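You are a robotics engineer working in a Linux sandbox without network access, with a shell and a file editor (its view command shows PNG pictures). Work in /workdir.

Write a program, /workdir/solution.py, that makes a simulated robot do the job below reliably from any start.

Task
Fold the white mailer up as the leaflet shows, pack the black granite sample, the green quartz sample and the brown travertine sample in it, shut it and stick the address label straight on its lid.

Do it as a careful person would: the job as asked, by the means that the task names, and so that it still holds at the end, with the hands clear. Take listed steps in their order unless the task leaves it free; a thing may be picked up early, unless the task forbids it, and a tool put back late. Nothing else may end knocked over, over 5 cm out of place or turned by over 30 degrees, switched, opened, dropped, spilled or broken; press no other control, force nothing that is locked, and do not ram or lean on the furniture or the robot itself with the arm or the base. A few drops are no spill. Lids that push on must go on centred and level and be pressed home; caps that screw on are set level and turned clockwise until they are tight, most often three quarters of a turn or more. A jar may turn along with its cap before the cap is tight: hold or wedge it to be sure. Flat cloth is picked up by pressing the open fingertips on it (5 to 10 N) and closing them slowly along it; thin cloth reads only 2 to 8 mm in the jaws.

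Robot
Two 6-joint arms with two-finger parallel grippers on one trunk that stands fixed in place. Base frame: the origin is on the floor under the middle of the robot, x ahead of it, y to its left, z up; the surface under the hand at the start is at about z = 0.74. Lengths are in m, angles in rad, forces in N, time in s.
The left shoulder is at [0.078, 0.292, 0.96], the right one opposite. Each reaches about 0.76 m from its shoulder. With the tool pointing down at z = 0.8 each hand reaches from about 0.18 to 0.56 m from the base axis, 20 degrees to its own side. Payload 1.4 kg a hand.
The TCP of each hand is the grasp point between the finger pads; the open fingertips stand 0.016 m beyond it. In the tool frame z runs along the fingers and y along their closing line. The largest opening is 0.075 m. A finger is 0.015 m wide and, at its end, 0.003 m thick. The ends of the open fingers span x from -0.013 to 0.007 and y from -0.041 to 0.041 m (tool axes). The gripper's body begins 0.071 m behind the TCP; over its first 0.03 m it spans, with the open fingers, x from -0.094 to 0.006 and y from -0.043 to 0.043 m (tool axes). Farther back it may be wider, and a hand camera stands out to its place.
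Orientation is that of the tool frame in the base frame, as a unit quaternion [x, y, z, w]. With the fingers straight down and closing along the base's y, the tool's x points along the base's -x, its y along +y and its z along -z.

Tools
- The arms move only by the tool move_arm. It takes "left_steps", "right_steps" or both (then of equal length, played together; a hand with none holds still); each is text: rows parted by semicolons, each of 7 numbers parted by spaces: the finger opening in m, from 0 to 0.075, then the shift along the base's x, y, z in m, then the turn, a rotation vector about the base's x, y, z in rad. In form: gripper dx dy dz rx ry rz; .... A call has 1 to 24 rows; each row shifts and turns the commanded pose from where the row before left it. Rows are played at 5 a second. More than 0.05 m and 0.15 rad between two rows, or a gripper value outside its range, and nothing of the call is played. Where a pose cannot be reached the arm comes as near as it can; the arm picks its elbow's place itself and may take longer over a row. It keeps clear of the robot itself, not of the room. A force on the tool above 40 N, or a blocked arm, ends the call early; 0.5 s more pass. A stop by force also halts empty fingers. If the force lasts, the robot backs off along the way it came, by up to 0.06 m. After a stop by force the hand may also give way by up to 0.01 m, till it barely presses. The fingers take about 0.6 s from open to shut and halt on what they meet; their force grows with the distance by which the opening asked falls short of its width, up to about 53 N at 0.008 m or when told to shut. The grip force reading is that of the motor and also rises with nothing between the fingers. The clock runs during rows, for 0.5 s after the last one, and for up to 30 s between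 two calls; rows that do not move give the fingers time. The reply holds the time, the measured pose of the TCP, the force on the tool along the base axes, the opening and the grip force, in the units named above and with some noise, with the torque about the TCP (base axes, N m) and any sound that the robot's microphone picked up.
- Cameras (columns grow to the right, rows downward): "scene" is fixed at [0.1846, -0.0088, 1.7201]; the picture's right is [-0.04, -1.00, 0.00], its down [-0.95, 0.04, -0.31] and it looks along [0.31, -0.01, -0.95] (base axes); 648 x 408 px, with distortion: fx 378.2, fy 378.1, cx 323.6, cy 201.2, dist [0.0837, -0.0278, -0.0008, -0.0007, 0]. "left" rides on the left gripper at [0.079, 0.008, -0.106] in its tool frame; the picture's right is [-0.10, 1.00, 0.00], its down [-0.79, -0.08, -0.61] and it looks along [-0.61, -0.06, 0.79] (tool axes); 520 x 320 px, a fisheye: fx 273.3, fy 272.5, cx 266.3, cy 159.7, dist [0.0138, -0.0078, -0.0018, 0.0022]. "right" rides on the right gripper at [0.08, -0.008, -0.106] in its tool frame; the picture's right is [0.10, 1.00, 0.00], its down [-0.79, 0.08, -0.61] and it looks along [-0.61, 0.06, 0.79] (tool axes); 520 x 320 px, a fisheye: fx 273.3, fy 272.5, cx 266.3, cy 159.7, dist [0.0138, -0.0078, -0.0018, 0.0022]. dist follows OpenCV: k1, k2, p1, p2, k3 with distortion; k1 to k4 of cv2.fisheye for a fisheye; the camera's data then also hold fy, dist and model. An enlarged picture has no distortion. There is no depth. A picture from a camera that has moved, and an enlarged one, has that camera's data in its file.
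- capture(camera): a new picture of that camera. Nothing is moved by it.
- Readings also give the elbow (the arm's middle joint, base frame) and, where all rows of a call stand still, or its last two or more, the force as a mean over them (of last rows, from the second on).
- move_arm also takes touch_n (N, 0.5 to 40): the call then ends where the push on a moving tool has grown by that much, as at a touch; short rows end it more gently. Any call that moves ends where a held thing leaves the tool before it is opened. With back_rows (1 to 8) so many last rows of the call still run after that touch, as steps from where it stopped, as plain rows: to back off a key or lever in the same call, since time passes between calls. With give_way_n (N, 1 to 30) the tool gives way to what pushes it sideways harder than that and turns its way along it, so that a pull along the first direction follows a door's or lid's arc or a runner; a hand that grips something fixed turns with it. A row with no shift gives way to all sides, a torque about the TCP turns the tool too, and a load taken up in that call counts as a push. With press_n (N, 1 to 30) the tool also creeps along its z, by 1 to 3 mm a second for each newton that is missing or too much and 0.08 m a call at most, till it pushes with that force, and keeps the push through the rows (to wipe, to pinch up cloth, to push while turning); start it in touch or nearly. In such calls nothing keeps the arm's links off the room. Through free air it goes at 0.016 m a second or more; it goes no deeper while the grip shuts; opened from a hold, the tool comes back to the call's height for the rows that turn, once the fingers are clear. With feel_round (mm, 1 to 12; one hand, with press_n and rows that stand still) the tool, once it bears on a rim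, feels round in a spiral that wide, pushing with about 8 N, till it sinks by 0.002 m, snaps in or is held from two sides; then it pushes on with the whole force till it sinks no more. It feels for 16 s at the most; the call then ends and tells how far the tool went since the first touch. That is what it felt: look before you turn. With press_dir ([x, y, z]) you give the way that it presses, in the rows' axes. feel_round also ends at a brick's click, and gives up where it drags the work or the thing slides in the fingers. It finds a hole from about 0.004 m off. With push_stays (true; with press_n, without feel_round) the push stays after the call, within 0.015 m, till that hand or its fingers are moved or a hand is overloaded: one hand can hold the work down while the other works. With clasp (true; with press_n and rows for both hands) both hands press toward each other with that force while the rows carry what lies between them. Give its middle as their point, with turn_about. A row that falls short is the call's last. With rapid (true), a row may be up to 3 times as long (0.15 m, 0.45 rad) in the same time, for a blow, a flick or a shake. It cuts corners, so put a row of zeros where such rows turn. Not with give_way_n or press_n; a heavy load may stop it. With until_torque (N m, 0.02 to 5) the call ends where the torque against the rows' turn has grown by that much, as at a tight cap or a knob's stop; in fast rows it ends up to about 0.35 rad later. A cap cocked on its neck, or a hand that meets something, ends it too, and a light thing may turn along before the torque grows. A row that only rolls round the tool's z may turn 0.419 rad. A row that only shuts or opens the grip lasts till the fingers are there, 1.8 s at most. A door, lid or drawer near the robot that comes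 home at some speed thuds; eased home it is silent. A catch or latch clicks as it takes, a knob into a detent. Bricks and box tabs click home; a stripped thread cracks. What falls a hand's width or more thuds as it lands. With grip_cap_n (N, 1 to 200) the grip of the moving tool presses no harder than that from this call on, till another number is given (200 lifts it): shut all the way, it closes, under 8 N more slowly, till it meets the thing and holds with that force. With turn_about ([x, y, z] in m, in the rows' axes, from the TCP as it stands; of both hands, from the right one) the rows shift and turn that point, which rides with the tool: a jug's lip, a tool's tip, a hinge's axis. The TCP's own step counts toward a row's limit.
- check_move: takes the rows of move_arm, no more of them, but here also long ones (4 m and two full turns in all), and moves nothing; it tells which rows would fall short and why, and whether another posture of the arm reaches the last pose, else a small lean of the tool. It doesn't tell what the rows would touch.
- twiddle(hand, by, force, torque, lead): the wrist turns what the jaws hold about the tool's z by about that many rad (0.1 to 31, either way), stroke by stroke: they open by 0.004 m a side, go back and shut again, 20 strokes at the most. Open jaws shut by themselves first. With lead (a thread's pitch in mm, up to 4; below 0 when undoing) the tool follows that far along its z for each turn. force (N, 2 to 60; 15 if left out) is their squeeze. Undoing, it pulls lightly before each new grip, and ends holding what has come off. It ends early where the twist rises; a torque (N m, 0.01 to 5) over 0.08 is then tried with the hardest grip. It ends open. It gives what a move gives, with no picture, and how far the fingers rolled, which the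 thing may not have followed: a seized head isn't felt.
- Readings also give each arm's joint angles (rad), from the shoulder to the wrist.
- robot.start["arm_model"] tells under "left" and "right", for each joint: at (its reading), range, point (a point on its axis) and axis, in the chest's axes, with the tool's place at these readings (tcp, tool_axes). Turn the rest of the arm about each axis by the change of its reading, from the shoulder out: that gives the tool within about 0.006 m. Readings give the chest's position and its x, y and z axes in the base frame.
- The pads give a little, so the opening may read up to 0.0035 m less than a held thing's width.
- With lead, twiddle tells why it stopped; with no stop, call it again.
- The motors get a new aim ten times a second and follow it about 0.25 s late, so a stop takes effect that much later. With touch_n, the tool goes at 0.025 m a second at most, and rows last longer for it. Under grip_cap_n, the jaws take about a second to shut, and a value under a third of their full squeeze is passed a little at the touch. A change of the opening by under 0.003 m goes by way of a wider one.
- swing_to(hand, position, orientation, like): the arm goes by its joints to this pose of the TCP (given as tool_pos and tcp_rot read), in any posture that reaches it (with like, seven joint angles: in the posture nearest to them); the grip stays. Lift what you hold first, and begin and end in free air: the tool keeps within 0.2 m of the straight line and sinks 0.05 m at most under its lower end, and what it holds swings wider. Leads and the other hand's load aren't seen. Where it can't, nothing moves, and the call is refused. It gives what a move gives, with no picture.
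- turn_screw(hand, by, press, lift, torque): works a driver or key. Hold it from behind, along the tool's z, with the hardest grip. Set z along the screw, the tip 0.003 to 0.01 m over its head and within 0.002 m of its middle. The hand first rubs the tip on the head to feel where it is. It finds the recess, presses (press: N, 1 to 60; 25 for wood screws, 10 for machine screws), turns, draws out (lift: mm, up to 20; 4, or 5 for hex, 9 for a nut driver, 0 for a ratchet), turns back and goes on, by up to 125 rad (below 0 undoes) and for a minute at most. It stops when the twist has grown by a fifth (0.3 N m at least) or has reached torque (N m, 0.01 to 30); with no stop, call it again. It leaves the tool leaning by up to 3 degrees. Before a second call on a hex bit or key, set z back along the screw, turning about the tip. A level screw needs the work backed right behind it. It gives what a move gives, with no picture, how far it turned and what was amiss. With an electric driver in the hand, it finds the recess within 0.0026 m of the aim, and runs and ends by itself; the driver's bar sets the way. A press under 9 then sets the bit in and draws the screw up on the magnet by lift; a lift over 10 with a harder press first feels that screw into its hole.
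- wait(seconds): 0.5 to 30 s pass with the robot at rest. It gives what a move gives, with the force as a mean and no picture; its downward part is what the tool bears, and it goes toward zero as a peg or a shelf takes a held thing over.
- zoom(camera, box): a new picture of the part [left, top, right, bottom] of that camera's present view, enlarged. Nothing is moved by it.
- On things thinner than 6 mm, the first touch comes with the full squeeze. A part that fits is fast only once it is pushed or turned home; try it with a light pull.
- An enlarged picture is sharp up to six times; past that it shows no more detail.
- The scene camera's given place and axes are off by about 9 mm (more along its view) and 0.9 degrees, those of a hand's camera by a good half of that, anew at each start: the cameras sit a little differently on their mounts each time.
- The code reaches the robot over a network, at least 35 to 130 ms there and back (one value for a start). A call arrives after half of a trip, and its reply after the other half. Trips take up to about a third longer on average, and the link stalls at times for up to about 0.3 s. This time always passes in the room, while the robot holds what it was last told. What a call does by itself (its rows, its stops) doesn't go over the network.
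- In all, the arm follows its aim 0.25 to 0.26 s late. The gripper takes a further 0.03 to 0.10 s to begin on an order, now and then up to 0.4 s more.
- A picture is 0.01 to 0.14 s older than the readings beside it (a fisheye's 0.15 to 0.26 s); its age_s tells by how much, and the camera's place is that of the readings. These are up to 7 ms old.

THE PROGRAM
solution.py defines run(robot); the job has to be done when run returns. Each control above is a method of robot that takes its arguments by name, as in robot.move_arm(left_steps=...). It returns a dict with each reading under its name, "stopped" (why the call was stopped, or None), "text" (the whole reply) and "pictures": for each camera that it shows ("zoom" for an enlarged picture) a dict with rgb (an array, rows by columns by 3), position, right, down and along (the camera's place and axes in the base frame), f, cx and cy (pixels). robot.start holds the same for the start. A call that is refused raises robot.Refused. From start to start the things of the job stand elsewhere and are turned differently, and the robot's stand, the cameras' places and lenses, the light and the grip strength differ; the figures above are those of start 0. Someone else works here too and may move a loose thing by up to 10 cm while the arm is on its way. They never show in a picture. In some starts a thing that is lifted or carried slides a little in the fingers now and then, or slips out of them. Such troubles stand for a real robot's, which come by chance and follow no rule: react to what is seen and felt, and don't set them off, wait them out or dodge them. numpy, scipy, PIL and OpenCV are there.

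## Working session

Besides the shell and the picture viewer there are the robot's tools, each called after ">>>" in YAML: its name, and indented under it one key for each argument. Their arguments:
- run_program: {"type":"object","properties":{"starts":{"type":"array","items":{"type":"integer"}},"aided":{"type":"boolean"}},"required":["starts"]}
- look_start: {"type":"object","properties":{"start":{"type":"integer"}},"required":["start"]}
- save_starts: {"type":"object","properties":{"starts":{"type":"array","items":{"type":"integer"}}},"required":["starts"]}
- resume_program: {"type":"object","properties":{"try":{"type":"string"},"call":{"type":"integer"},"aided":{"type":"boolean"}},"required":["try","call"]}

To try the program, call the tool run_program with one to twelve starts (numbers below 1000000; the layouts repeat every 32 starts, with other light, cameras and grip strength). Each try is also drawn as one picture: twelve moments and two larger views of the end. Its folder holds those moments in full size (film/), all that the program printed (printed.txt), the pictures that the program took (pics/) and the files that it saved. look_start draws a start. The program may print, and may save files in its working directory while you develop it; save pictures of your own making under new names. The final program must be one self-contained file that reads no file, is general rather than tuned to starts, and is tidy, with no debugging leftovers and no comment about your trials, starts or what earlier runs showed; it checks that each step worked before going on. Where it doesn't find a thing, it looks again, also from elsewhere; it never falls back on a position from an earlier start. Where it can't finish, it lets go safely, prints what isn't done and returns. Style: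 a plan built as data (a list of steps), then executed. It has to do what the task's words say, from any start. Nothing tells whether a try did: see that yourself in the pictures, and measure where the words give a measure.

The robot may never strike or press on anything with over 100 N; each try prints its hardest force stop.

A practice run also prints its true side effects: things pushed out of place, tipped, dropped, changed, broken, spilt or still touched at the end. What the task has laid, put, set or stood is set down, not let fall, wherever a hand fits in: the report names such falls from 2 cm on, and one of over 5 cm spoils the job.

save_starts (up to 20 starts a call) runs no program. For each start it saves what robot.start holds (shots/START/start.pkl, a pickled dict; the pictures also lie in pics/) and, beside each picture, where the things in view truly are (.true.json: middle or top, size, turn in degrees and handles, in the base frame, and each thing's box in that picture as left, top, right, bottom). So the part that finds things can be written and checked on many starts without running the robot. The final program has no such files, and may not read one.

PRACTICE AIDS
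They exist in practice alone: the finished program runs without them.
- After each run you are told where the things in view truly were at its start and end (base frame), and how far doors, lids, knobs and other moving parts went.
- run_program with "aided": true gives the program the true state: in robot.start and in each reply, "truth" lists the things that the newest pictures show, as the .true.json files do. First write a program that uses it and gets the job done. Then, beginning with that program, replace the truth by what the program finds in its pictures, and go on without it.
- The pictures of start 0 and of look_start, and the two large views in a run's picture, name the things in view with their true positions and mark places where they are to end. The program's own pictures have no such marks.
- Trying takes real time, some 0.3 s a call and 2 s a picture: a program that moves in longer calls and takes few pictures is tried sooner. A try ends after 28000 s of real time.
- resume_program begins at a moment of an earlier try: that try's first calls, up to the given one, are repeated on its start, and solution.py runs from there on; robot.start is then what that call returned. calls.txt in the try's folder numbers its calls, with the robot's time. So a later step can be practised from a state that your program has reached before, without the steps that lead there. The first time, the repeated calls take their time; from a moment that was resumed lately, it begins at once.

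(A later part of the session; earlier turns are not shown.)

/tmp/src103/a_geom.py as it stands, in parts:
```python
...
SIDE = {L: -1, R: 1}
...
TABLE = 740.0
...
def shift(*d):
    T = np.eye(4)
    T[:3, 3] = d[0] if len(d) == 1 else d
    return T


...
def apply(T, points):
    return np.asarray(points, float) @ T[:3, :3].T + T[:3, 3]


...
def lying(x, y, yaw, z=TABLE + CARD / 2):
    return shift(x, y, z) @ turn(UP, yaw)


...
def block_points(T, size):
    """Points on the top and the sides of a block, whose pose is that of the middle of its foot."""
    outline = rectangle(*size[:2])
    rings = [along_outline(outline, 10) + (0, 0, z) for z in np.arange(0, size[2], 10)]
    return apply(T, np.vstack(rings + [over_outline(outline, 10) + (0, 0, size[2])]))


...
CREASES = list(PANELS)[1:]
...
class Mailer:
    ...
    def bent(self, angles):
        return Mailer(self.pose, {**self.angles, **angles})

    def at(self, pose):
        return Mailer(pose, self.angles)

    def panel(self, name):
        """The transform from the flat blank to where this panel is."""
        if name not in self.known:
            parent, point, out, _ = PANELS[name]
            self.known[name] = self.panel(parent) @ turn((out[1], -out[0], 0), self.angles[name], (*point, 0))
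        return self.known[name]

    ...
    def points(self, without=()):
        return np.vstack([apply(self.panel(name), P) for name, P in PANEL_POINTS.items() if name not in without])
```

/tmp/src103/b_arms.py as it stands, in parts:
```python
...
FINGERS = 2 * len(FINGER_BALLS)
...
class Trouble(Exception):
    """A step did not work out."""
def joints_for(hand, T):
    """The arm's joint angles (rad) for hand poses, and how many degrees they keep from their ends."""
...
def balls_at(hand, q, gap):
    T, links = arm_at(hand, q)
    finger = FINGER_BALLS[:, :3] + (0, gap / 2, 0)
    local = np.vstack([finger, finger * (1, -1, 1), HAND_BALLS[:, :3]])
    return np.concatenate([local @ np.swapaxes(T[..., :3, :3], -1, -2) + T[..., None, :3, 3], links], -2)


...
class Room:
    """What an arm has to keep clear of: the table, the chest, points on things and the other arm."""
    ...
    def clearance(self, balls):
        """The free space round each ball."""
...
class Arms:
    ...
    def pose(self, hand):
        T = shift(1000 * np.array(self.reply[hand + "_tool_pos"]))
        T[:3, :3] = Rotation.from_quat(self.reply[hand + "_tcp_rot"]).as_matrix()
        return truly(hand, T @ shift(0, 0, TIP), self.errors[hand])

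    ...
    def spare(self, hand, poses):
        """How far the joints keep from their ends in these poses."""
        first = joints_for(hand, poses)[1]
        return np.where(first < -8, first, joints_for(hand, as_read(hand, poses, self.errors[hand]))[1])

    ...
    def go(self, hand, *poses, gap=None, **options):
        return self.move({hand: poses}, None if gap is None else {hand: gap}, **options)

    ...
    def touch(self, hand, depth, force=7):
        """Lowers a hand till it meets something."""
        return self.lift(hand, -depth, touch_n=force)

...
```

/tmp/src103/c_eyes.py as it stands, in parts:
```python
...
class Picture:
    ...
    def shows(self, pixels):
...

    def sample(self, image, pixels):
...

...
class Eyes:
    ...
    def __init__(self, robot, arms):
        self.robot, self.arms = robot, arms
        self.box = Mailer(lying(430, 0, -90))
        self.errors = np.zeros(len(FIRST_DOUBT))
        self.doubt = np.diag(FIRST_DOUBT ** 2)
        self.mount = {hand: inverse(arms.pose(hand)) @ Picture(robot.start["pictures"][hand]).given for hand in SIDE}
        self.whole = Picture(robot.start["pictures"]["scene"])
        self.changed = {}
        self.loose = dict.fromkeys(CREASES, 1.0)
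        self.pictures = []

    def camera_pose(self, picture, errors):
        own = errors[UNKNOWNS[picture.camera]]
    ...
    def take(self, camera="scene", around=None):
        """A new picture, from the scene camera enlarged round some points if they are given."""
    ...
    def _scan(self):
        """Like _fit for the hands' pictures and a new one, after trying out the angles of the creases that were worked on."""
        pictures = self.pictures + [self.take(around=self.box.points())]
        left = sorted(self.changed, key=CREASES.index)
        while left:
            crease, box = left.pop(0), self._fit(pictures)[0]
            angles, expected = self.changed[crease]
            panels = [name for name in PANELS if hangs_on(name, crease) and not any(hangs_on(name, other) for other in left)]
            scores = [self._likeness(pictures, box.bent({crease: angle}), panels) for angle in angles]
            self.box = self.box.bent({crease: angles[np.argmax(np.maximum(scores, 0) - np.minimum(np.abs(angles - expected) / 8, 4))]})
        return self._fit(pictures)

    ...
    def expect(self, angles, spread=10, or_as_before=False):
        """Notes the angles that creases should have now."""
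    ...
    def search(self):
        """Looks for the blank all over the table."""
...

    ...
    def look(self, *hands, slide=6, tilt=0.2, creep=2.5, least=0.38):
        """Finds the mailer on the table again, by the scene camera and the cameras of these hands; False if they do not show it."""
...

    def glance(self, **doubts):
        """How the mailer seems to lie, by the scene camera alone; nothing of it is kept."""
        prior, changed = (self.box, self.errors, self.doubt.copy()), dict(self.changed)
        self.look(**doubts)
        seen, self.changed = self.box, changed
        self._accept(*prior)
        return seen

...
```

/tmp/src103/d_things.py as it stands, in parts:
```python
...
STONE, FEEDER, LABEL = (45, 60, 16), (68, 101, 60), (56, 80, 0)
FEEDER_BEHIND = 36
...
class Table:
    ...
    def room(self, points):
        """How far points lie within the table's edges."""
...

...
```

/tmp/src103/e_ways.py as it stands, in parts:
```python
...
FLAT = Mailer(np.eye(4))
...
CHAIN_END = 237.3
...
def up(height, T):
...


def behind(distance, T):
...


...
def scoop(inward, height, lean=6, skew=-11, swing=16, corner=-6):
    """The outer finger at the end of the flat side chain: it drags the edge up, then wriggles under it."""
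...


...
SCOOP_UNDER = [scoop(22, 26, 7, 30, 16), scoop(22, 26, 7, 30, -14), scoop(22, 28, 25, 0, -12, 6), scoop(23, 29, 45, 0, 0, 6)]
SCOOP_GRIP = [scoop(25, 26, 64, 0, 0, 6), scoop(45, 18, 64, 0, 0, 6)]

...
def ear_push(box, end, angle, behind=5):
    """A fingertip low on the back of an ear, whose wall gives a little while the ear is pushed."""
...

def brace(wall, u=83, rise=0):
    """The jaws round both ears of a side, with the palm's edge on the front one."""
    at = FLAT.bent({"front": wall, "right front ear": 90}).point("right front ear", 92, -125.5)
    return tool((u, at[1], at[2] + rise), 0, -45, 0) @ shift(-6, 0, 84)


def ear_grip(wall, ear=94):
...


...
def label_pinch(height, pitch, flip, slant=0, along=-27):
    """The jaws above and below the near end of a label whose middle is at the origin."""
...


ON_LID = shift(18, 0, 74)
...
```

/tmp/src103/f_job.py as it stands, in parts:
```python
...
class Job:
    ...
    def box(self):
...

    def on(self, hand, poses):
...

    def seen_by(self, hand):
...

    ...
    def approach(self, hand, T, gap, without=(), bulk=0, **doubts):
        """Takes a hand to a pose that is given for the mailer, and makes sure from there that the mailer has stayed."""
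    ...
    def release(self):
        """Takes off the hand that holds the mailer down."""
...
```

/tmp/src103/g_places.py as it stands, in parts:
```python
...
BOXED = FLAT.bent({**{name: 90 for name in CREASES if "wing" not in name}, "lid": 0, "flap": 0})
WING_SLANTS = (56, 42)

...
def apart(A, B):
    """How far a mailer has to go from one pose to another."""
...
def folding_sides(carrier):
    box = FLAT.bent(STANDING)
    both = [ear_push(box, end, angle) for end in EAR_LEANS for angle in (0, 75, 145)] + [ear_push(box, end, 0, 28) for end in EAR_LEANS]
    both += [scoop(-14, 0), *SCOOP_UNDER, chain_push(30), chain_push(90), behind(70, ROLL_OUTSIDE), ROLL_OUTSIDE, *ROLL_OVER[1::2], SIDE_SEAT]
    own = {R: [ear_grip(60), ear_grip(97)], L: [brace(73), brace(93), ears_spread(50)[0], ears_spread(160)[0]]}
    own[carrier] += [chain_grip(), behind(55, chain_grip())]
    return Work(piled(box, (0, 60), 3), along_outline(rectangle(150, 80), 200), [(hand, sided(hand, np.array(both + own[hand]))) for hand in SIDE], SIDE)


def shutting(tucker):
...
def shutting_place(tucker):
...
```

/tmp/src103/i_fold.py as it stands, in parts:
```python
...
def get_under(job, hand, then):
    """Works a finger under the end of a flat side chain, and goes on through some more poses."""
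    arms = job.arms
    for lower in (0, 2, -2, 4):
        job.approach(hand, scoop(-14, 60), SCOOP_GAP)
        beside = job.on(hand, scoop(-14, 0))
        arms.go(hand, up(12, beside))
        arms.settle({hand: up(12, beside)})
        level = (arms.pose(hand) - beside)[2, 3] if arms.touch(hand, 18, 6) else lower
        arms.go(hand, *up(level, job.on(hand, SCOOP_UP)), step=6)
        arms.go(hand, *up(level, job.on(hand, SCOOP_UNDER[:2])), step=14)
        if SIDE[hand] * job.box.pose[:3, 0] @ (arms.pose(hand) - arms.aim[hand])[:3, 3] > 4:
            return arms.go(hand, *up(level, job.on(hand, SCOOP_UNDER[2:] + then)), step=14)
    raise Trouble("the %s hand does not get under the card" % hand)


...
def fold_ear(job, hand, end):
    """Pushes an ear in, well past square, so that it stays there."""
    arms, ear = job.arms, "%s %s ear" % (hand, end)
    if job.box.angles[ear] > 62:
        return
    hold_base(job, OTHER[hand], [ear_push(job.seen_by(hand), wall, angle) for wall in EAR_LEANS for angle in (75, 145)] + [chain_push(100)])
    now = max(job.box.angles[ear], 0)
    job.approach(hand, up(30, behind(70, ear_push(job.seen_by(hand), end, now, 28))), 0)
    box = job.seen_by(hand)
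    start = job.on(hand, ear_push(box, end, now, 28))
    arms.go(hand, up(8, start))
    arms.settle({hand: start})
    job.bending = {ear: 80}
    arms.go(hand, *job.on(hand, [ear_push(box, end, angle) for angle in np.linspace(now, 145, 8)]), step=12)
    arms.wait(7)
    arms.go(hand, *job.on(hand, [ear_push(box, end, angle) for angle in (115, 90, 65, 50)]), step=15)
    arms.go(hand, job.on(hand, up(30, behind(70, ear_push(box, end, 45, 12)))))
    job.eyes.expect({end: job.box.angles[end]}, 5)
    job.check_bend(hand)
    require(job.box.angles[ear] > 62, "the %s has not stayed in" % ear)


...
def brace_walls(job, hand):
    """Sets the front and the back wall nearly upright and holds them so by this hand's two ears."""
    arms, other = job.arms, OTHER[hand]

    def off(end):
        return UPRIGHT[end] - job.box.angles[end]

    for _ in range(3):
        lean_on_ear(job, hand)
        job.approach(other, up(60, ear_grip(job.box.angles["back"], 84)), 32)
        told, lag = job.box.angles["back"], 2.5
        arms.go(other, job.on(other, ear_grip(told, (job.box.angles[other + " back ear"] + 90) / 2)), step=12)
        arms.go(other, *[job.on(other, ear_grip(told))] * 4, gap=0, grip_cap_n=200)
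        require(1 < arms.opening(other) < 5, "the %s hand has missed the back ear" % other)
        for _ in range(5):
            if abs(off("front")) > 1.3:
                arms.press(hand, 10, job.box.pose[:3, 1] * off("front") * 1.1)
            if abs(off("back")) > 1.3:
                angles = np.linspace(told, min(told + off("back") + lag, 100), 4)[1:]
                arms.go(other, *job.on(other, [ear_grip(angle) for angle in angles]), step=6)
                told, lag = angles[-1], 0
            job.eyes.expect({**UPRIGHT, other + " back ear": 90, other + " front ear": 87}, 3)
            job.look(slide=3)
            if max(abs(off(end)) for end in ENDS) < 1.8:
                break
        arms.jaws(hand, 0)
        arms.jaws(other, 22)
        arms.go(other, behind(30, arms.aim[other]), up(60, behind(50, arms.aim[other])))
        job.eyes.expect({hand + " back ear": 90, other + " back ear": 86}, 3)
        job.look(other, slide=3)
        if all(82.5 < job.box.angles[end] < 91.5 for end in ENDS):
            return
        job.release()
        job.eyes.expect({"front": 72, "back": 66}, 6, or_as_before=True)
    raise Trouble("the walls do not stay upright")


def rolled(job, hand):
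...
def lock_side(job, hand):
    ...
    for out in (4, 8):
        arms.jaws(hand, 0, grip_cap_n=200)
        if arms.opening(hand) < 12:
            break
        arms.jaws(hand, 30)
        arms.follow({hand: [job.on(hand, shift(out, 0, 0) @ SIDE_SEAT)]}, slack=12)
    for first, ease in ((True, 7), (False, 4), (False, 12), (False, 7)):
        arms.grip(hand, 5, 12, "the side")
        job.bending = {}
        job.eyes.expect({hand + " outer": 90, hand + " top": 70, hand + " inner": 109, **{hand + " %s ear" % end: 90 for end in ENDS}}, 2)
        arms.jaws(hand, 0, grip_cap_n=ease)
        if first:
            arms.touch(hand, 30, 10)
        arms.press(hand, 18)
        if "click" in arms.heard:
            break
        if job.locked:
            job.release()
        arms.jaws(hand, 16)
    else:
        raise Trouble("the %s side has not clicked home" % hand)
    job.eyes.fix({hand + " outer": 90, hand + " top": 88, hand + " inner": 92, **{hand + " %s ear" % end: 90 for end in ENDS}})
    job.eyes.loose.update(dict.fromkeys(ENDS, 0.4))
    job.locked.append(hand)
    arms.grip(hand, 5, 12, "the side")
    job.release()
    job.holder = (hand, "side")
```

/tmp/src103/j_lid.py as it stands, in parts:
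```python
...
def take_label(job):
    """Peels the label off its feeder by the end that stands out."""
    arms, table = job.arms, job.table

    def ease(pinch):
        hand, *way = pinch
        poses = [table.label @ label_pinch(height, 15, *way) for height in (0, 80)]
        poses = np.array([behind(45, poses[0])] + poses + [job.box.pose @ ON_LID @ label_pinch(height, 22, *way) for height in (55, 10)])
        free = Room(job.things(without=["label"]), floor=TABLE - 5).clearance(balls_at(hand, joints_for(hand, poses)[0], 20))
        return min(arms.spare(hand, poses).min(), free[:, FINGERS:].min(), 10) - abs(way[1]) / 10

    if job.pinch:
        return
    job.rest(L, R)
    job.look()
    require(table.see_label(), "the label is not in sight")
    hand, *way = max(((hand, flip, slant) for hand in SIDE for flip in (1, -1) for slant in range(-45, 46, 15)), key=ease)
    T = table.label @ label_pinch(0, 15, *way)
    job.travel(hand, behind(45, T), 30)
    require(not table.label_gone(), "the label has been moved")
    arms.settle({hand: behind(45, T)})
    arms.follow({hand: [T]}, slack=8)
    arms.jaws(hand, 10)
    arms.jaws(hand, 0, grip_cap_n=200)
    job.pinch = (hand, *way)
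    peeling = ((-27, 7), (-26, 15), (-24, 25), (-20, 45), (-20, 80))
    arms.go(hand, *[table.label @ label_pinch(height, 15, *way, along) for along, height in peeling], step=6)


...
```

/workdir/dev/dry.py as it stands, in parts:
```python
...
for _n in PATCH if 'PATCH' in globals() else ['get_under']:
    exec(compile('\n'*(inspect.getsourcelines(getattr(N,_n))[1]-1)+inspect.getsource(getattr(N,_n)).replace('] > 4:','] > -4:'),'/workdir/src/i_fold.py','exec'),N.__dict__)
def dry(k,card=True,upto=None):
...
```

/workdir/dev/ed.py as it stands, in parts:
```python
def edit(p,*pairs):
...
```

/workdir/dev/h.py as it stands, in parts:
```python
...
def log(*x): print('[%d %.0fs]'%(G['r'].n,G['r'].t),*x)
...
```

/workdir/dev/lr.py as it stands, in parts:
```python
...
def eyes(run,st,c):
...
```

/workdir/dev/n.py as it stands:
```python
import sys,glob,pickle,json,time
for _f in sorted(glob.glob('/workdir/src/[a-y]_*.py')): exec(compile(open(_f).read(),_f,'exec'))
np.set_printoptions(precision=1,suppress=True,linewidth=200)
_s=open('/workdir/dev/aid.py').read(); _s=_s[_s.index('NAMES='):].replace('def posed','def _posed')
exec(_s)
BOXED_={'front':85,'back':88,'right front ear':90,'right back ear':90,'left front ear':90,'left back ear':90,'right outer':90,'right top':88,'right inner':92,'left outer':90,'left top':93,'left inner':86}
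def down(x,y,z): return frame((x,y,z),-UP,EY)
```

```bash
cd /workdir; sed -n '1,/^def take_label/p' src/j_lid.py; sed -n '/^class Arms/,$p' src/b_arms.py
```

```text
# ---------------------------------------------------------------- the lid and the label

def move_box(job, goal):
    """Slides the folded box to a pose by one of its sides."""
    arms = job.arms
    for _ in range(3):
        if apart(job.box.pose, goal) < 14:
            return
        ends = np.array([job.box.pose, goal])
        hand = max(SIDE, key=lambda one: arms.spare(one, ends @ sided(one, SIDE_GRIP)).min() - 20 * SIDE[one] * np.sign(goal[1, 3]))
        job.rest(OTHER[hand])
        job.approach(hand, behind(65, SIDE_GRIP), 26)
        arms.go(hand, job.on(hand, SIDE_GRIP), step=15)
        arms.settle({hand: job.on(hand, SIDE_GRIP)})
        arms.grip(hand, 5, 12, "the side")
        arms.follow({hand: [goal @ sided(hand, SIDE_GRIP)]}, slack=10, step=12)
        arms.jaws(hand, 26)
        arms.back_off(hand, 65)
        job.eyes.expect_pose(goal, 6, 3)
        job.look(hand)


def place_box(job):
    """Brings the box to where both hands can work its lid."""
    job.release()
    job.look()
    if job.box.angles["lid"] > 15:
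        return
    job.tucker = max(SIDE, key=lambda hand: shutting(hand).best(job, shutting_place(hand)[None], apart(job.box.pose, shutting_place(hand)) / 50)[1])
    move_box(job, shutting_place(job.tucker))


def crease_flap(job):
    """Bends the tuck flap once, so that it folds at its crease later."""
    arms, hand = job.arms, job.tucker
    if job.box.angles["flap"] > 20:
        return
    job.rest(OTHER[hand])
    job.approach(hand, behind(60, flap_grip(job.seen_by(hand), 0)), 30)
    box = job.seen_by(hand)
    arms.go(hand, job.on(hand, flap_grip(box, 0)))
    arms.grip(hand, 1, 5, "the flap")
    job.bending = {"flap": 32}
    arms.go(hand, *up(-2, job.on(hand, [flap_grip(box, angle) for angle in (10, 20, 30, 40, 50, 58, 66)])), step=12)
    arms.wait(4)
    arms.go(hand, *job.on(hand, [flap_grip(box, angle) for angle in (55, 45, 35)]), step=12)
    arms.jaws(hand, 30)
    arms.back_off(hand, 60)
    job.check_bend(hand)
    require(job.box.angles["flap"] > 15, "the flap has not taken its crease")


def start_wings(job):
    """Folds both wings in and tips the lid till they are within the sides."""
    arms, slants = job.arms, dict(zip((job.tucker, OTHER[job.tucker]), WING_SLANTS))
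    if job.box.angles["lid"] > 35:
        return

    def grip(hand, wing, lid):
        return wing_grip(job.seen_by(hand), wing, lid, slants[hand])

    def now(hand):
        return grip(hand, job.box.angles[hand + " wing"], job.box.angles["lid"])

    for hand in slants:
        job.approach(hand, behind(65, now(hand)), 30, without=["flap"] * int(job.box.angles["flap"] > 45))
    arms.move({hand: [job.on(hand, now(hand))] for hand in SIDE}, step=12)
    arms.move({hand: [arms.aim[hand]] * 3 for hand in SIDE}, dict.fromkeys(SIDE, 0), grip_cap_n=200)
    require(all(1 < arms.opening(hand) < 5 for hand in SIDE), "a hand has missed its wing")
    lid = job.box.angles["lid"]
    job.bending = {"lid": 25, "left wing": 70, "right wing": 70}
    arms.move({hand: up(-4, job.on(hand, [grip(hand, wing, lid) for wing in np.linspace(job.box.angles[hand + " wing"], 94, 7)[1:]]))
               for hand in SIDE}, step=12)
    arms.move({hand: up(-4, job.on(hand, [grip(hand, 94, angle) for angle in np.linspace(lid, 40, 6)[1:]])) for hand in SIDE}, step=12)
    arms.wait(3)
    job.eyes.expect({"lid": 39, "left wing": 90, "right wing": 90}, 3)
    job.look(slide=10, tilt=1.5, least=0.3)


def at_lid(job, angle, behind=6):
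    return job.on(OTHER[job.tucker], lid_push(job.seen_by(OTHER[job.tucker]), angle, behind))


def steady_lid(job):
    """Lets the wings go one by one, with a fingertip behind the lid before the second."""
    arms, hand, other = job.arms, job.tucker, OTHER[job.tucker]
    arms.jaws(other, 20)
    arms.back_off(other, 45)
    job.approach(other, lid_push(job.seen_by(other), job.box.angles["lid"], 24), 0, tilt=1.5, least=0.3)
    job.holder = (other, "loose")
    arms.follow({other: [at_lid(job, job.box.angles["lid"])]}, slack=6)
    arms.jaws(hand, 20)
    arms.back_off(hand, 42)


def fold_flap(job):
    """Folds the flap well past square, so that it stays bent."""
    arms, hand, other = job.arms, job.tucker, OTHER[job.tucker]
    if job.box.angles["flap"] > 58:
        return
    job.approach(hand, up(22, flap_fold(job.seen_by(hand), job.box.angles["lid"], job.box.angles["flap"])), 0, tilt=1)
    lid = job.box.angles["lid"]
    for flaps, pause in (((50, 66, 80, 94, 106, 118), 3), ((104, 90, 76, 60), 0.5)):
        lids = np.maximum(lid, np.interp(flaps, (50, 106), (39, 42)))
        arms.follow({hand: job.on(hand, [flap_fold(job.seen_by(hand), *angles) for angles in zip(lids, flaps)]),
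                     other: [at_lid(job, angle) for angle in lids]}, slack=35, step=6)
        arms.wait(pause)
    arms.go(hand, up(15, behind(20, arms.aim[hand])))
    job.eyes.expect({"lid": max(lid, 41)}, 3)
    job.bending = {"flap": 68}
    job.check_bend(hand)
    require(job.box.angles["flap"] > 50, "the flap has not stayed bent")


def tuck_flap(job):
    """One fingertip closes the lid while the other holds the flap back, till it is in behind the front wall."""
    arms, hand, other = job.arms, job.tucker, OTHER[job.tucker]

    def through(lids, flaps, behind=3):
        pushes = [flap_push(job.seen_by(hand), *angles, behind) for angles in zip(lids, flaps)]
        return arms.follow({hand: job.on(hand, pushes), other: [at_lid(job, angle) for angle in lids]}, slack=32, step=6)

    if job.box.angles["lid"] > 60:
        return
    job.approach(hand, flap_push(job.seen_by(hand), job.box.angles["lid"], job.box.angles["flap"], 28), 0)
    lid = max(job.box.angles["lid"], 42)
    job.bending = {"flap": 72, "lid": 45}
    require(through([lid] * 4, np.linspace(job.box.angles["flap"], 116, 4)) < 8, "the flap does not give way")
    require(through(np.linspace(lid, 66, 6)[1:], np.linspace(116, 112, 5)) < 9, "the lid does not close")
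    job.bending = {"flap": 98, "lid": 66}
    arms.follow({hand: [behind(distance, arms.pose(hand)) for distance in (20, 40)]}, slack=32)
    job.eyes.expect(job.bending, 5)


def press_lid(job):
    """Pushes the lid home."""
    arms, hand = job.arms, OTHER[job.tucker]
    job.bending = {"lid": 92}
    arms.follow({hand: [at_lid(job, angle) for angle in (72, 78, 85) if angle > job.box.angles["lid"] or angle == 85]}, slack=12, step=6)
    arms.touch(hand, 25, 9)
    arms.press(hand, 14)
    arms.wait(8)
    arms.lift(hand, 60, step=6)
    job.holder = (None, None)
    job.eyes.expect({"flap": 88}, 3)
    job.rest(job.tucker)
    job.check_bend(hand, slide=10)
    require(job.box.angles["back"] + job.box.angles["lid"] > 174, "the lid has not stayed shut")


def take_label(job):
class Arms:
    """Moves the hands through poses and keeps track of what they were last told."""

    def __init__(self, robot):
        self.robot = robot
        self.reply = robot.start
        self.heard = ""
        self.carrying = None
        self.errors = {hand: np.zeros(12) for hand in SIDE}
        self.aim = {hand: self.pose(hand) for hand in SIDE}
        self.gap = {hand: min(WIDE, self.opening(hand)) for hand in SIDE}

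    def pose(self, hand):
        T = shift(1000 * np.array(self.reply[hand + "_tool_pos"]))
        T[:3, :3] = Rotation.from_quat(self.reply[hand + "_tcp_rot"]).as_matrix()
        return truly(hand, T @ shift(0, 0, TIP), self.errors[hand])

    def correct(self, hand, errors):
        self.aim[hand] = truly(hand, as_read(hand, self.aim[hand], self.errors[hand]), errors)
        self.errors[hand] = errors.copy()

    def opening(self, hand):
        return 1000 * self.reply[hand + "_opening"]

    def force(self, hand):
        return np.array(self.reply[hand + "_wrist_force"])

    def spare(self, hand, poses):
        """How far the joints keep from their ends in these poses."""
        first = joints_for(hand, poses)[1]
        return np.where(first < -8, first, joints_for(hand, as_read(hand, poses, self.errors[hand]))[1])

    def balls(self, hand):
        return balls_at(hand, joints_for(hand, self.pose(hand))[0], self.gap[hand])

    def _rows(self, paths, gaps, step):
        """The rows of move_arm for these poses, and for each row the number of the pose it leads to."""
        rows, leads_to = {hand: [] for hand in paths}, []
        for i in range(len(next(iter(paths.values())))):
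            legs = {}
            for hand, poses in paths.items():
                a, b = (as_read(hand, T, self.errors[hand]) @ shift(0, 0, -TIP) for T in (poses[i - 1] if i else self.aim[hand], poses[i]))
                legs[hand] = np.r_[(b - a)[:3, 3] / 1000, np.radians(rotvec(b @ inverse(a)))]
            size = max(max(np.linalg.norm(leg[:3]) * 1000, np.linalg.norm(leg[3:]) * 220) for leg in legs.values())
            count = max(1, int(np.ceil(size / step)))
            leads_to += [i] * count
            for hand, leg in legs.items():
                rows[hand] += [" ".join("%.6f" % x for x in (gaps[hand][i] / 1000, *leg / count))] * count
        return rows, leads_to

    def move(self, paths, gaps=None, step=30, **options):
        """Runs the hands through their lists of poses; True where a touch ended it."""
        gaps = {hand: np.broadcast_to((gaps or {}).get(hand, self.gap[hand]), len(poses)) for hand, poses in paths.items()}
        rows, leads_to = self._rows(paths, gaps, step)
        self.gap.update({hand: gaps[hand][-1] for hand in paths})
        fell_short = False
        for first in range(0, len(leads_to), 24):
            self.reply = self.robot.move_arm(**{hand + "_steps": ";".join(rows[hand][first:first + 24]) for hand in rows}, **options)
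            self.heard += self.reply["text"]
            why = self.reply["stopped"]
            misses = re.findall(r"short by ([\d.]+) m and ([\d.]+) rad", self.reply["text"])
            fell_short = fell_short or bool(misses)
            out_of_reach = any(float(far) > 0.02 or float(angle) > 0.2 for far, angle in misses)
            if why or out_of_reach:
                self.unload(*paths)
                if why and "left the tool" in why and not self.carrying:
                    row = re.search(r"row (\d+)", why)
                    rest = leads_to[min(first + (int(row.group(1)) if row else 1), len(leads_to)) - 1]
                    return self.move({hand: paths[hand][rest:] for hand in paths}, {hand: gaps[hand][rest:] for hand in paths}, step, **options)
                if out_of_reach or "touch_n" not in options:
                    raise Trouble(why or "a pose is out of reach")
                return True
        self.aim.update({hand: self.pose(hand) if fell_short else poses[-1] for hand, poses in paths.items()})
        return False

    def follow(self, paths, gaps=None, slack=15, step=10, **options):
        """Like move, but makes up for what the soft joints fall short, by `slack` at most; tells what is missing in the end."""
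        lead = {hand: np.zeros((2, 3)) for hand in paths}
        paths = {hand: [within_reach(hand, T) for T in poses] for hand, poses in paths.items()}
        for i in range(len(next(iter(paths.values())))):
            for _ in range(3):
                self.move({hand: [poses[i]] for hand, poses in paths.items()}, gaps and {hand: gaps[hand][i] for hand in gaps}, step, **options)
                most = 0
                for hand, poses in paths.items():
                    now = self.pose(hand)
                    wish = lead[hand] + [(poses[i] - now)[:3, 3], 3 * rotvec(poses[i] @ inverse(now))]
                    more = wish * np.minimum(1, slack / (np.linalg.norm(wish, axis=1, keepdims=True) + 1e-9)) - lead[hand]
                    lead[hand] += more
                    self.aim[hand] = shift(-more[0]) @ turn(more[1] + 1e-9, -np.linalg.norm(more[1]) / 3, poses[i][:3, 3]) @ self.aim[hand]
                    most = max(most, np.linalg.norm(more[0]))
                if most < 2.5:
                    break
        return max(np.linalg.norm((poses[-1] - self.pose(hand))[:3, 3]) for hand, poses in paths.items())

    def go(self, hand, *poses, gap=None, **options):
        return self.move({hand: poses}, None if gap is None else {hand: gap}, **options)

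    def back_off(self, hand, distance, **options):
        self.go(hand, self.aim[hand] @ shift(0, 0, -distance), **options)

    def lift(self, hand, height, **options):
        return self.go(hand, shift(0, 0, height) @ self.aim[hand], **options)

    def travel(self, hand, T, things, gap=None, bulk=0):
        """Goes through free air, round the things and the other arm."""
        gap = self.gap[hand] if gap is None else gap
        T = within_reach(hand, T)
        if self.spare(hand, T) < -4:
            raise Trouble("the %s hand cannot take a pose" % hand)
        self.unload(hand)
        start, goal = joints_for(hand, np.array([self.aim[hand], T]))[0]
        way = Room(things, self.balls(OTHER[hand]), bulk).route(hand, start, goal, max(gap, self.gap[hand]))
        self.go(hand, *arm_at(hand, way)[0], gap=gap)

    def jaws(self, hand, gap, **options):
        self.go(hand, *[self.aim[hand]] * 3, gap=gap, **options)

    def settle(self, goals):
        """Makes up for what the soft joints fall short of the goals."""
        self.unload(*goals)
        self.move({hand: [T] for hand, T in goals.items()})

    def unload(self, *hands):
        """Takes the places of hands that bear nothing as what they were told."""
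        self.aim.update({hand: self.pose(hand) for hand in hands})

    def touch(self, hand, depth, force=7):
        """Lowers a hand till it meets something."""
        return self.lift(hand, -depth, touch_n=force)

    def land(self, hand, level):
        """Lowers a hand onto something hard at about that level; the joints' friction may feel like a touch on the way."""
        for _ in range(5):
            before = self.pose(hand)[2, 3]
            if not self.touch(hand, before - level + 14, 6):
                return False
            if self.pose(hand)[2, 3] < level + 3.5 or self.pose(hand)[2, 3] > before - 1.5:
                break
        return True

    def press(self, hand, force, drag=np.zeros(3)):
        """Lets a hand that touches something bear down on it from now on."""
        self.go(hand, *[shift(drag * min(row / 4, 1)) @ self.aim[hand] for row in range(8)], press_n=force, press_dir=[0, 0, -1], push_stays=True)
        self.unload(hand)

    def grip(self, hand, least, most, what):
        """Shuts the jaws and makes sure that they hold something of about that thickness."""
        self.jaws(hand, 0, grip_cap_n=200)
        if not least < self.opening(hand) < most:
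            raise Trouble("the %s hand has missed %s" % (hand, what))

    def wait(self, seconds):
        self.reply = self.robot.wait(seconds=seconds)
        self.heard += self.reply["text"]
```

```bash
cd /workdir; sed -n 75,125p src/d_things.py; cat dev/pl.py; cat > /tmp/q.py <<'E'
import re,glob
lab={}
for f in sorted(glob.glob('runs/*_start*/log.txt')):
    if int(f[5:8])<90: continue
    st=int(f.split('start')[1].split('/')[0]); m=re.search(r'label \S+ \S+ \((\S+) (\S+) (\S+)\)',open(f).read())
    if m: lab[st%32]=tuple(map(int,m.groups()))
print(dict(sorted(lab.items())))
E
python3 - < /tmp/q.py
```

```text
        height = TABLE + FEEDER[2]
        view = TopView(picture or self.eyes.take(), (550, 0, height), 480, 3)
        open_to, found = (self.room(view.points) > -40) & ~view.cover(self.eyes.box.faces()), []
        while len(found) < 6 and all(total < 3 for total, _, _ in found):
            pose, rough = view.find([view.white * open_to, (view.light < 105) & open_to], patterns, np.arange(0, 360, 8), height)
            label, fine, _ = self._label_near(pose)
            found.append((rough + fine, fine, label))
            open_to &= ~view.cover([corners(pose @ shift(0, FEEDER_BEHIND / 2, 0), (*FEEDER[:2], 0))], 10)
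        total, fine, label = max(found, key=lambda one: one[0])
        there = total > 2.2 and fine > 0.75
        if there:
            self.label, self.feeder = label, label @ shift(0, FEEDER_BEHIND, -FEEDER[2])
        return there

    def label_gone(self):
        """Whether the label is seen to be no longer where it was."""
        pose, score, in_view = self._label_near(self.label)
        return in_view > 0.6 and (score < 0.6 or np.abs(between(pose, self.label)).max() > 6)

    def label_turn(self, pose):
        """How far the label is turned from a pose, by its lines of print; None if no print is seen."""
        picture = self.eyes.take(around=corners(pose, (110, 130, 0)))
        spots, angles, contrasts = np.mgrid[-24:24:0.5, -10:38:0.4, :1].transpose(1, 2, 3, 0)[:, :, 0], np.arange(-30, 30, 0.5), []
        for angle in angles:
            lines = picture.sample(picture.layers[..., 1], picture.pixels(apply(pose @ turn(UP, angle, (0, -27, 0)), spots))).mean(0)
            contrasts.append(np.std(ndimage.gaussian_filter1d(lines, 1.5, order=1)))
        return angles[np.argmax(contrasts)] if max(contrasts) > max(0.012, 1.7 * np.median(contrasts)) else None

    def _strange(self, view, taken=()):
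        """Positive where the table does not look like wood and zero where it is hidden; also the wood's colour and where it is open."""
        others = self.eyes.box.faces() + [self.leaflet] + ([] if self.feeder is None else [corners(self.feeder, FEEDER)])
        others += [corners(pose, STONE) for pose in taken] + ([] if self.label is None else [corners(self.label, LABEL)])
        bare, colour = (self.room(view.points) > 2) & ~view.cover(others, 4), self._colour(view.rgb)
        near_wood = bare & view.known & (np.linalg.norm(colour - self.wood, axis=-1) < 1.3)
        wood = np.median(colour[near_wood], 0) if near_wood.sum() > 200 else self.wood
        return np.clip(np.linalg.norm(colour - wood, axis=-1) * 2 - 1.7, -1, 1) * bare, wood, ~view.cover(others, 2)

    def _stone_near(self, picture, pose, taken, grain):
        """The pose of the sample near a pose, apart from those that are taken, how clear it is, and its colour."""
        def patterns(at):
            shape = [corners(at, STONE)]
            return [view.cover(shape) / view.cover(shape).sum() / 2] + view.outline(shape)

        view = TopView(picture, (*pose[:2, 3], TABLE + STONE[2]), 62, grain)
        strange, wood, free = self._strange(view, taken)
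        pose, score = view.find([strange, *edge_ways(self._colour(view.rgb), 0.08 * grain) * free], patterns, np.arange(0, 180, 3), TABLE)
        return pose, score, np.median(self._colour(view.rgb[view.cover([corners(pose, STONE)])]) - wood, 0)

    def spot_stones(self, camera, found):
        """Adds the samples that a camera shows anywhere on the table to those that are known or found."""
        picture = self.eyes.take(camera)
from lays import *
import n as N
_bp=N.best_places; S=[]
def bp(job):
    o=_bp(job); S.append(o); return o
N.best_places=bp
for k in map(int,sys.argv[1:]):
    job=layout(k); t=job.table; t0=time.time(); S.clear()
    choose_places(job); o=[o for o in S if o[3] is job.places][0]; fin={**t.stones,**{m[0]:m[3] for m in job.moves}}
    print(k,'ease %.0f'%o[0],job.carrier[0],len(S),len(job.slide),*['%s%s'%(n[:2],f1([*p[:2,3],yaw_of(p)])) for n,p in job.places.items() if n!='twist'],*['%s>%s%d%s'%(m[0][:2],m[1][0][0],m[1][1],f1(m[2][:2,3])) for m in job.moves],'free',f1([over_stones(*o[4],p[None,:2,3])[0] for p in fin.values()]),'%.0fs'%(time.time()-t0),flush=True)
{0: (633, -270, -121), 1: (570, -362, -109), 2: (493, -178, -109), 3: (579, -337, -76), 4: (453, -216, -102), 5: (527, -256, -116), 6: (425, -212, -68), 7: (522, -231, -108), 8: (499, -290, -95), 9: (600, -233, -107), 10: (506, -167, -117), 11: (492, -282, -106), 12: (609, -311, -96), 13: (492, -162, -122), 14: (604, -305, -103), 15: (578, -344, -93), 16: (453, -215, -91), 17: (563, -383, -81), 18: (528, -271, -90), 19: (474, -385, -58), 20: (486, -297, -119), 21: (476, -200, -75), 22: (464, -243, -115), 23: (609, -260, -94), 24: (629, -178, -115), 25: (549, -233, -69), 26: (585, -200, -79), 27: (606, -263, -79), 28: (561, -79, -99), 29: (615, -251, -76), 30: (507, -241, -104), 31: (423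, -239, -101)}
```

```bash
cd /workdir/dev; cat > /tmp/q.py <<'E'
from n import *
lab={0: (633, -270, -121), 1: (570, -362, -109), 2: (493, -178, -109), 3: (579, -337, -76), 4: (453, -216, -102), 5: (527, -256, -116), 6: (425, -212, -68), 7: (522, -231, -108), 8: (499, -290, -95), 9: (600, -233, -107), 10: (506, -167, -117), 11: (492, -282, -106), 12: (609, -311, -96), 13: (492, -162, -122), 14: (604, -305, -103), 15: (578, -344, -93), 16: (453, -215, -91), 17: (563, -383, -81), 18: (528, -271, -90), 19: (474, -385, -58), 20: (486, -297, -119), 21: (476, -200, -75), 22: (464, -243, -115), 23: (609, -260, -94), 24: (629, -178, -115), 25: (549, -233, -69), 26: (585, -200, -79), 27: (606, -263, -79), 28: (554, -82, -99), 29: (615, -251, -76), 30: (507, -241, -104), 31: (423, -239, -101)}
SHUT=FLAT.bent(dict.fromkeys(CREASES,90))
def best(label,box):
    feeder=label@shift(0,FEEDER_BEHIND,-FEEDER[2]); room=Room(np.vstack([box.points(),block_points(feeder,FEEDER)]),floor=TABLE-5)
    def ease(pinch):
        hand,*way=pinch
        poses = [label @ label_pinch(height, 15, *way) for height in (0, 80)]
        poses = np.array([behind(45, poses[0])] + poses + [box.pose @ ON_LID @ label_pinch(height, 22, *way) for height in (55, 10)])
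        q,sp=joints_for(hand, poses)
        free = room.clearance(balls_at(hand, q, 20))
        return min(sp.min(), free[:, FINGERS:].min(), 10) - abs(way[1]) / 10
    p=max(((hand, flip, slant) for hand in SIDE for flip in (1, -1) for slant in range(-45, 46, 15)), key=ease)
    return '%5.1f %s %2d %3d'%(ease(p),p[0][0],p[1],p[2])
t=time.time()
for k,(x,y,a) in lab.items():
    label=lying(x,y,a,800)
    print(k,(x,y,a),*[best(label,SHUT.at(shutting_place(h)))+' | ' for h in (R,L)])
print(shutting_place(R)[:3,3],time.time()-t)
E
python3 - < /tmp/q.py; grep -h "move_box\|place_box" -A3 ../runs/104_start60/log.txt | cut -c1-120 | head
```

```text
0 (633, -270, -121)   7.8 r  1   0 |   10.0 r -1   0 | 
1 (570, -362, -109)   8.5 r -1 -15 |    8.5 r -1 -15 | 
2 (493, -178, -109)   0.2 l  1  15 |   10.0 l  1   0 | 
3 (579, -337, -76)   8.5 r -1  15 |    8.5 r  1  15 | 
4 (453, -216, -102)  -3.2 l  1   0 |    8.5 r -1 -15 | 
5 (527, -256, -116)  -3.9 l  1   0 |   10.0 r -1   0 | 
6 (425, -212, -68)   5.5 r  1  45 |    7.0 r  1  30 | 
7 (522, -231, -108)  -3.6 l  1   0 |   10.0 r -1   0 | 
8 (499, -290, -95)   5.5 r  1  45 |    8.3 l -1 -15 | 
9 (600, -233, -107)   5.5 r  1  45 |   10.0 r -1   0 | 
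10 (506, -167, -117) -19.3 r -1  15 |    8.5 l  1  15 | 
11 (492, -282, -106)   1.4 r  1  45 |    8.5 r -1 -15 | 
12 (609, -311, -96)   8.5 r -1 -15 |    8.5 r -1 -15 | 
13 (492, -162, -122) -17.4 r -1  15 |    7.0 l  1  30 | 
14 (604, -305, -103)   9.3 r -1   0 |    9.3 r -1   0 | 
15 (578, -344, -93)   5.5 r  1  45 |    7.0 r  1  30 | 
16 (453, -215, -91)   5.1 r  1  45 |    8.1 l -1 -15 | 
17 (563, -383, -81)   8.3 r -1  15 |    8.5 r  1  15 | 
18 (528, -271, -90)   5.5 r  1  45 |    8.3 l -1 -15 | 
19 (474, -385, -58)   7.8 r  1   0 |    8.5 r  1  15 | 
20 (486, -297, -119)  -4.5 l  1   0 |   10.0 r -1   0 | 
21 (476, -200, -75)   5.5 r  1  45 |    7.0 l  1 -30 | 
22 (464, -243, -115)   2.5 l  1  15 |   10.0 r -1   0 | 
23 (609, -260, -94)   5.5 r  1  45 |    8.5 r -1 -15 | 
24 (629, -178, -115)  -5.6 r -1 -15 |   10.0 r -1   0 | 
25 (549, -233, -69)   5.5 r  1  45 |    8.5 r  1  15 | 
26 (585, -200, -79)   5.5 r  1  45 |    7.8 r  1  15 | 
27 (606, -263, -79)   5.7 r  1   0 |    8.5 r  1  15 | 
28 (554, -82, -99) -19.3 r  1   0 |    2.7 r  1  45 | 
29 (615, -251, -76)   7.8 r  1   0 |    8.5 r  1  15 | 
30 (507, -241, -104)  -0.9 r  1  45 |    8.5 l  1 -15 | 
31 (423, -239, -101)   3.6 r -1 -15 |    8.5 r -1 -15 | 
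[425.  -72.  741.5] 1.072937250137329
[528 811s] == 100 place_box cpu58 wall1407
[529 811s] look  0.89  (405 -81 -91) front=83 back=86 flap=2 LO=90 LT=88 LI=92 LBE=90 LFE=90 RO=90 RT=88 RI=92 RBE=90 RF
[530 818s]     L (280 441 923) d (0 1 3 0 -0 0) F (-3 -2 -1) g56.4
[531 821s]     R (357 -160 840) d (-1 0 -1 -0 0 0) F (-3 -2 -1) g26.4
```

```bash
cd /workdir/dev; cp -r ../src /tmp/src104; (for k in 0 1 2 3 4 5 6 7 8 9 10 11 12 13 14 15 16 17 18 19 20 21 22 23 24 25 26 27; do echo $k; done | OMP_NUM_THREADS=1 xargs -P $(nproc) -n 1 python3 pl.py 2>&1 | sort -n > /tmp/pl_before.txt); nproc; cut -c1-100 /tmp/pl_before.txt
cat > /tmp/q.py <<'E'
from ed import edit
edit('src/c_eyes.py',
('''        pictures = self.pictures + [self.take(around=self.box.points())]
        left =''','''        self.close_up = self.take(around=self.box.points())
        pictures = self.pictures + [self.close_up]
        left ='''),
('''        self.pictures = []

    def camera_pose''','''        self.pictures, self.close_up = [], None

    def camera_pose'''),
('''    def glance(self''','''    def see_front(self):
        """Takes the front wall's angle from the flutes of its cut top edge in the last look, since its foot is easily taken for its top."""
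        picture, angles = self.close_up, np.arange(64, 100, 0.5)
        picture.pose = self.camera_pose(picture, self.errors)
        rim = [(u, -125.5, 0) for u in range(-72, 73)]
        pixels = picture.pixels(np.array([apply(self.box.bent({"front": angle}).panel("front"), rim) for angle in angles]))
        light, shown = picture.sample(picture.layers[..., 1], pixels), picture.shows(pixels)
        shown = shown[:, 3:] & shown[:, :-3]
        ripple = (np.minimum(np.abs(light[:, 3:] - light[:, :-3]), 0.5) * shown).sum(1) / (shown.sum(1) + 10)
        best = angles[ripple.argmax()]
        if ripple.max() > max(0.175, 1.35 * ripple[np.abs(angles - best) > 4].max()):
            self.expect({"front": best - 0.7}, 1)

    def glance(self'''))
edit('src/i_fold.py',
('''        job.approach(other, up(60, ear_grip(job.box.angles["back"], 84)), 32)
''','''        job.approach(other, up(60, ear_grip(job.box.angles["back"], 84)), 32)
        job.eyes.see_front()
'''),
('''            job.look(slide=3)
            if max(''','''            job.look(slide=3)
            job.eyes.see_front()
            if max('''),
('''        job.look(other, slide=3)
        if all(''','''        job.look(other, slide=3)
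        job.eyes.see_front()
        if all('''),
('''        job.bending = {}
        job.eyes.expect({hand + " outer": 90, hand + " top": 70''','''        job.bending = sprung
        job.eyes.expect({hand + " outer": 90, hand + " top": 70'''),
('''    arms = job.arms
    if rolled(job, hand):
''','''    arms, sprung = job.arms, {hand + " outer": 55, hand + " top": 48, hand + " inner": 64}
    if rolled(job, hand):
'''),
('''        raise Trouble("the %s side has not clicked home" % hand)
''','''        raise Trouble("the %s side has not clicked home" % hand)
    job.bending = {}
'''),
('''    """Works a finger under the end of a flat side chain, and goes on through some more poses."""
    arms = job.arms
    for lower in (0, 2, -2, 4):
''','''    """Works a finger under the end of a flat side chain, or dips under one that juts out over the table's edge, and goes on through some more poses."""
    arms = job.arms
    for lower, jutting in ((0, 70), (2, 36), (-2, 30), (4, 30)):
'''),
('''        level = (arms.pose(hand) - beside)[2, 3] if arms.touch(hand, 18, 6) else lower
''','''        landed = arms.touch(hand, 18, 6)
        if job.table.room(apply(job.box.pose, (SIDE[hand] * CHAIN_END, 0, 0))) < -jutting:
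            return arms.go(hand, *job.on(hand, SCOOP_DIP + then), step=14)
        level = (arms.pose(hand) - beside)[2, 3] if landed else lower
'''))
edit('src/e_ways.py',
('''SCOOP_GRIP =''','''SCOOP_DIP = [scoop(-14, -6, 45, 0, 0, 6), scoop(-10, -28, 45, 0, 0, 6), scoop(21, -28, 45, 0, 0, 6), SCOOP_UNDER[-1]]
SCOOP_GRIP ='''),
('''def brace(wall''','''def before_ear(box, end, angle):
    return up(30, behind(70, ear_push(box, end, angle, 28)))


def brace(wall'''))
edit('src/i_fold.py',('up(30, behind(70, ear_push(job.seen_by(hand), end, now, 28)))','before_ear(job.seen_by(hand), end, now)'))
edit('src/g_places.py',
('''    both += [scoop(-14, 0),''','''    both += [before_ear(box, "back", 0), scoop(-14, 0),'''),
('''WING_SLANTS =''','''SHUT = FLAT.bent(dict.fromkeys(CREASES, 90))
WING_SLANTS ='''))
edit('src/j_lid.py',
('''def place_box(job):
    """Brings the box to where both hands can work its lid."""
    job.release()''','''def best_pinch(job, box):
    """The easiest way to bring the label from its feeder onto a box: its ease, the hand, its flip and its slant."""
    room = Room(np.vstack([box.points(), job.table.points(without=["label"])]), floor=TABLE - 5)

    def ease(hand, flip, slant):
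        poses = [job.table.label @ label_pinch(height, 15, flip, slant) for height in (0, 80)]
        poses = np.array([behind(45, poses[0])] + poses + [box.pose @ ON_LID @ label_pinch(height, 22, flip, slant) for height in (55, 10)])
        free = room.clearance(balls_at(hand, joints_for(hand, poses)[0], 20))
        return min(job.arms.spare(hand, poses).min(), free[:, FINGERS:].min(), 10) - abs(slant) / 10

    return max((ease(hand, flip, slant), hand, flip, slant) for hand in SIDE for flip in (1, -1) for slant in range(-45, 46, 15))


def place_box(job):
    """Brings the box to where both hands can work its lid and where it does not bar the way to the label."""
    def ease(tucker):
        place = shutting_place(tucker)
        barring = max(0, 5 - best_pinch(job, SHUT.at(place))[0])
        return shutting(tucker).best(job, place[None], apart(job.box.pose, place) / 50 + 2 * barring)[1]

    job.release()'''),
('''    job.tucker = max(SIDE, key=lambda hand: shutting(hand).best(job, shutting_place(hand)[None], apart(job.box.pose, shutting_place(hand)) / 50)[1])
''','''    job.tucker = max(SIDE, key=ease)
'''),
(('''
    def ease(pinch):''','''    if job.pinch:'''),''),
('''    hand, *way = max(((hand, flip, slant) for hand in SIDE for flip in (1, -1) for slant in range(-45, 46, 15)), key=ease)
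''','''    _, hand, *way = best_pinch(job, job.box)
'''))
E
python3 - < /tmp/q.py; sed -n '/^def take_label/,/^def lay_label/p' ../src/j_lid.py; cat ed.py
```

```text
2
0 ease 8 r 1 0 st(411 -19 -103) to(340 -30 -16) si(435 60 -90) gr>l30(659 236) bl>r50(527 -316) free
1 ease 10 l 1 0 st(440 -80 -91) to(310 15 16) si(405 -45 -90) bl>l30(623 212) free (25 9 54) 3s
2 ease 6 r 1 2 st(330 150 -84) to(310 30 0) si(375 120 -95) gr>l30(599 368) br>l0(491 380) bl>l30(26
3 ease 11 r 1 2 st(410 -30 -96) to(340 -30 -16) si(390 -45 -95) bl>l0(359 260) free (23 7 22) 4s
4 ease 2 l 1 2 st(350 0 -96) to(310 -15 4) si(375 135 -85) gr>l15(563 392) bl>l15(551 308) free (3 8
5 ease 10 l 1 2 st(370 -30 -96) to(310 15 16) si(390 45 -90) br>l30(599 176) gr>l30(623 260) bl>r40(
6 ease -1 l 1 2 st(340 30 -96) to(310 -15 4) si(375 135 -85) br>l15(575 308) bl>l-15(359 308) bl>l30
7 ease 10 l 1 2 st(390 -30 -90) to(310 -30 0) si(390 -150 -95) br>l15(575 248) free (23 16 19) 5s
8 ease 10 l 1 2 st(350 -60 -96) to(385 30 12) si(405 45 -90) br>l30(659 272) bl>r40(647 -208) free (
9 ease 10 l 1 2 st(410 30 -90) to(340 -30 0) si(390 -150 -90) free (12 20 18) 3s
10 ease 8 r 1 2 st(330 0 -84) to(310 30 0) si(375 120 -95) br>l30(623 320) gr>l15(551 236) free (7 1
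11 ease 10 l 1 2 st(370 -30 -96) to(340 30 16) si(390 75 -85) gr>l30(623 176) bl>l15(575 332) free (
12 ease 11 l 1 2 st(410 -90 -84) to(340 30 16) si(375 -105 -90) free (11 18 34) 3s
13 ease 6 r 1 2 st(330 30 -84) to(325 45 4) si(375 165 -95) gr>l30(599 416) bl>l-15(359 392) bl>l30(
14 ease 10 r 1 0 st(465 -46 -112) to(415 -60 -16) si(390 -30 -90) bl>l30(635 272) free (74 24 9) 3s
15 ease 10 r 2 2 st(410 -90 -96) to(325 0 -8) si(375 135 -90) gr>l30(611 212) bl>l15(539 260) free (
16 ease 3 l 1 2 st(340 0 -96) to(310 -15 4) si(375 135 -85) br>l15(575 308) gr>l30(611 164) bl>l0(35
17 ease 10 r 1 2 st(370 -30 -90) to(340 -30 -16) si(375 -75 -90) gr>l15(503 212) free (18 21 12) 5s
18 ease 10 r 1 2 st(390 30 -96) to(340 -30 -16) si(390 60 -95) gr>l15(515 320) bl>l30(611 308) br>l3
19 ease 10 l 1 2 st(370 -90 -102) to(310 -30 0) si(405 90 -85) free (17 11 86) 8s
20 ease 10 l 1 0 st(386 -10 -100) to(340 -30 0) si(390 105 -85) br>l15(575 260) free (9 21 16) 7s
21 ease 7 l 1 2 st(340 30 -96) to(325 0 8) si(375 120 -85) bl>l30(623 356) br>l30(647 224) free (55 
22 ease 8 l 1 2 st(340 -30 -96) to(310 -30 0) si(375 105 -85) gr>l15(551 260) bl>r46(395 -328) free 
23 ease 11 l 1 2 st(340 -90 -102) to(340 30 16) si(390 15 -85) gr>l30(635 140) bl>r30(407 -292) free
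24 ease 10 r 1 0 st(435 68 -106) to(340 -30 -16) si(390 -60 -95) bl>l30(587 320) gr>l0(383 284) free
25 ease 10 r 1 2 st(370 60 -90) to(325 0 -8) si(375 75 -90) free (18 28 12) 4s
26 ease 11 r 1 0 st(432 56 -97) to(340 -30 -16) si(405 90 -90) gr>l15(575 368) bl>l30(623 248) free 
27 ease 9 r 1 0 st(443 -24 -106) to(385 -60 -20) si(375 -75 -90) gr>l15(479 272) free (22 23 46) 3s
def take_label(job):
    """Peels the label off its feeder by the end that stands out."""
    arms, table = job.arms, job.table
    if job.pinch:
        return
    job.rest(L, R)
    job.look()
    require(table.see_label(), "the label is not in sight")
    _, hand, *way = best_pinch(job, job.box)
    T = table.label @ label_pinch(0, 15, *way)
    job.travel(hand, behind(45, T), 30)
    require(not table.label_gone(), "the label has been moved")
    arms.settle({hand: behind(45, T)})
    arms.follow({hand: [T]}, slack=8)
    arms.jaws(hand, 10)
    arms.jaws(hand, 0, grip_cap_n=200)
    job.pinch = (hand, *way)
    peeling = ((-27, 7), (-26, 15), (-24, 25), (-20, 45), (-20, 80))
    arms.go(hand, *[table.label @ label_pinch(height, 15, *way, along) for along, height in peeling], step=6)


def lay_label(job):
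def edit(p,*pairs):
    p='/workdir/'+p; s=open(p).read()
    for a,b in pairs:
        if isinstance(a,tuple):
            i=s.index(a[0]); j=s.index(a[1],i) if a[1] else len(s); s=s[:i]+b+s[j:]
        else:
            assert s.count(a)==1,(p,a,s.count(a)); s=s.replace(a,b)
    open(p,'w').write(s)
```

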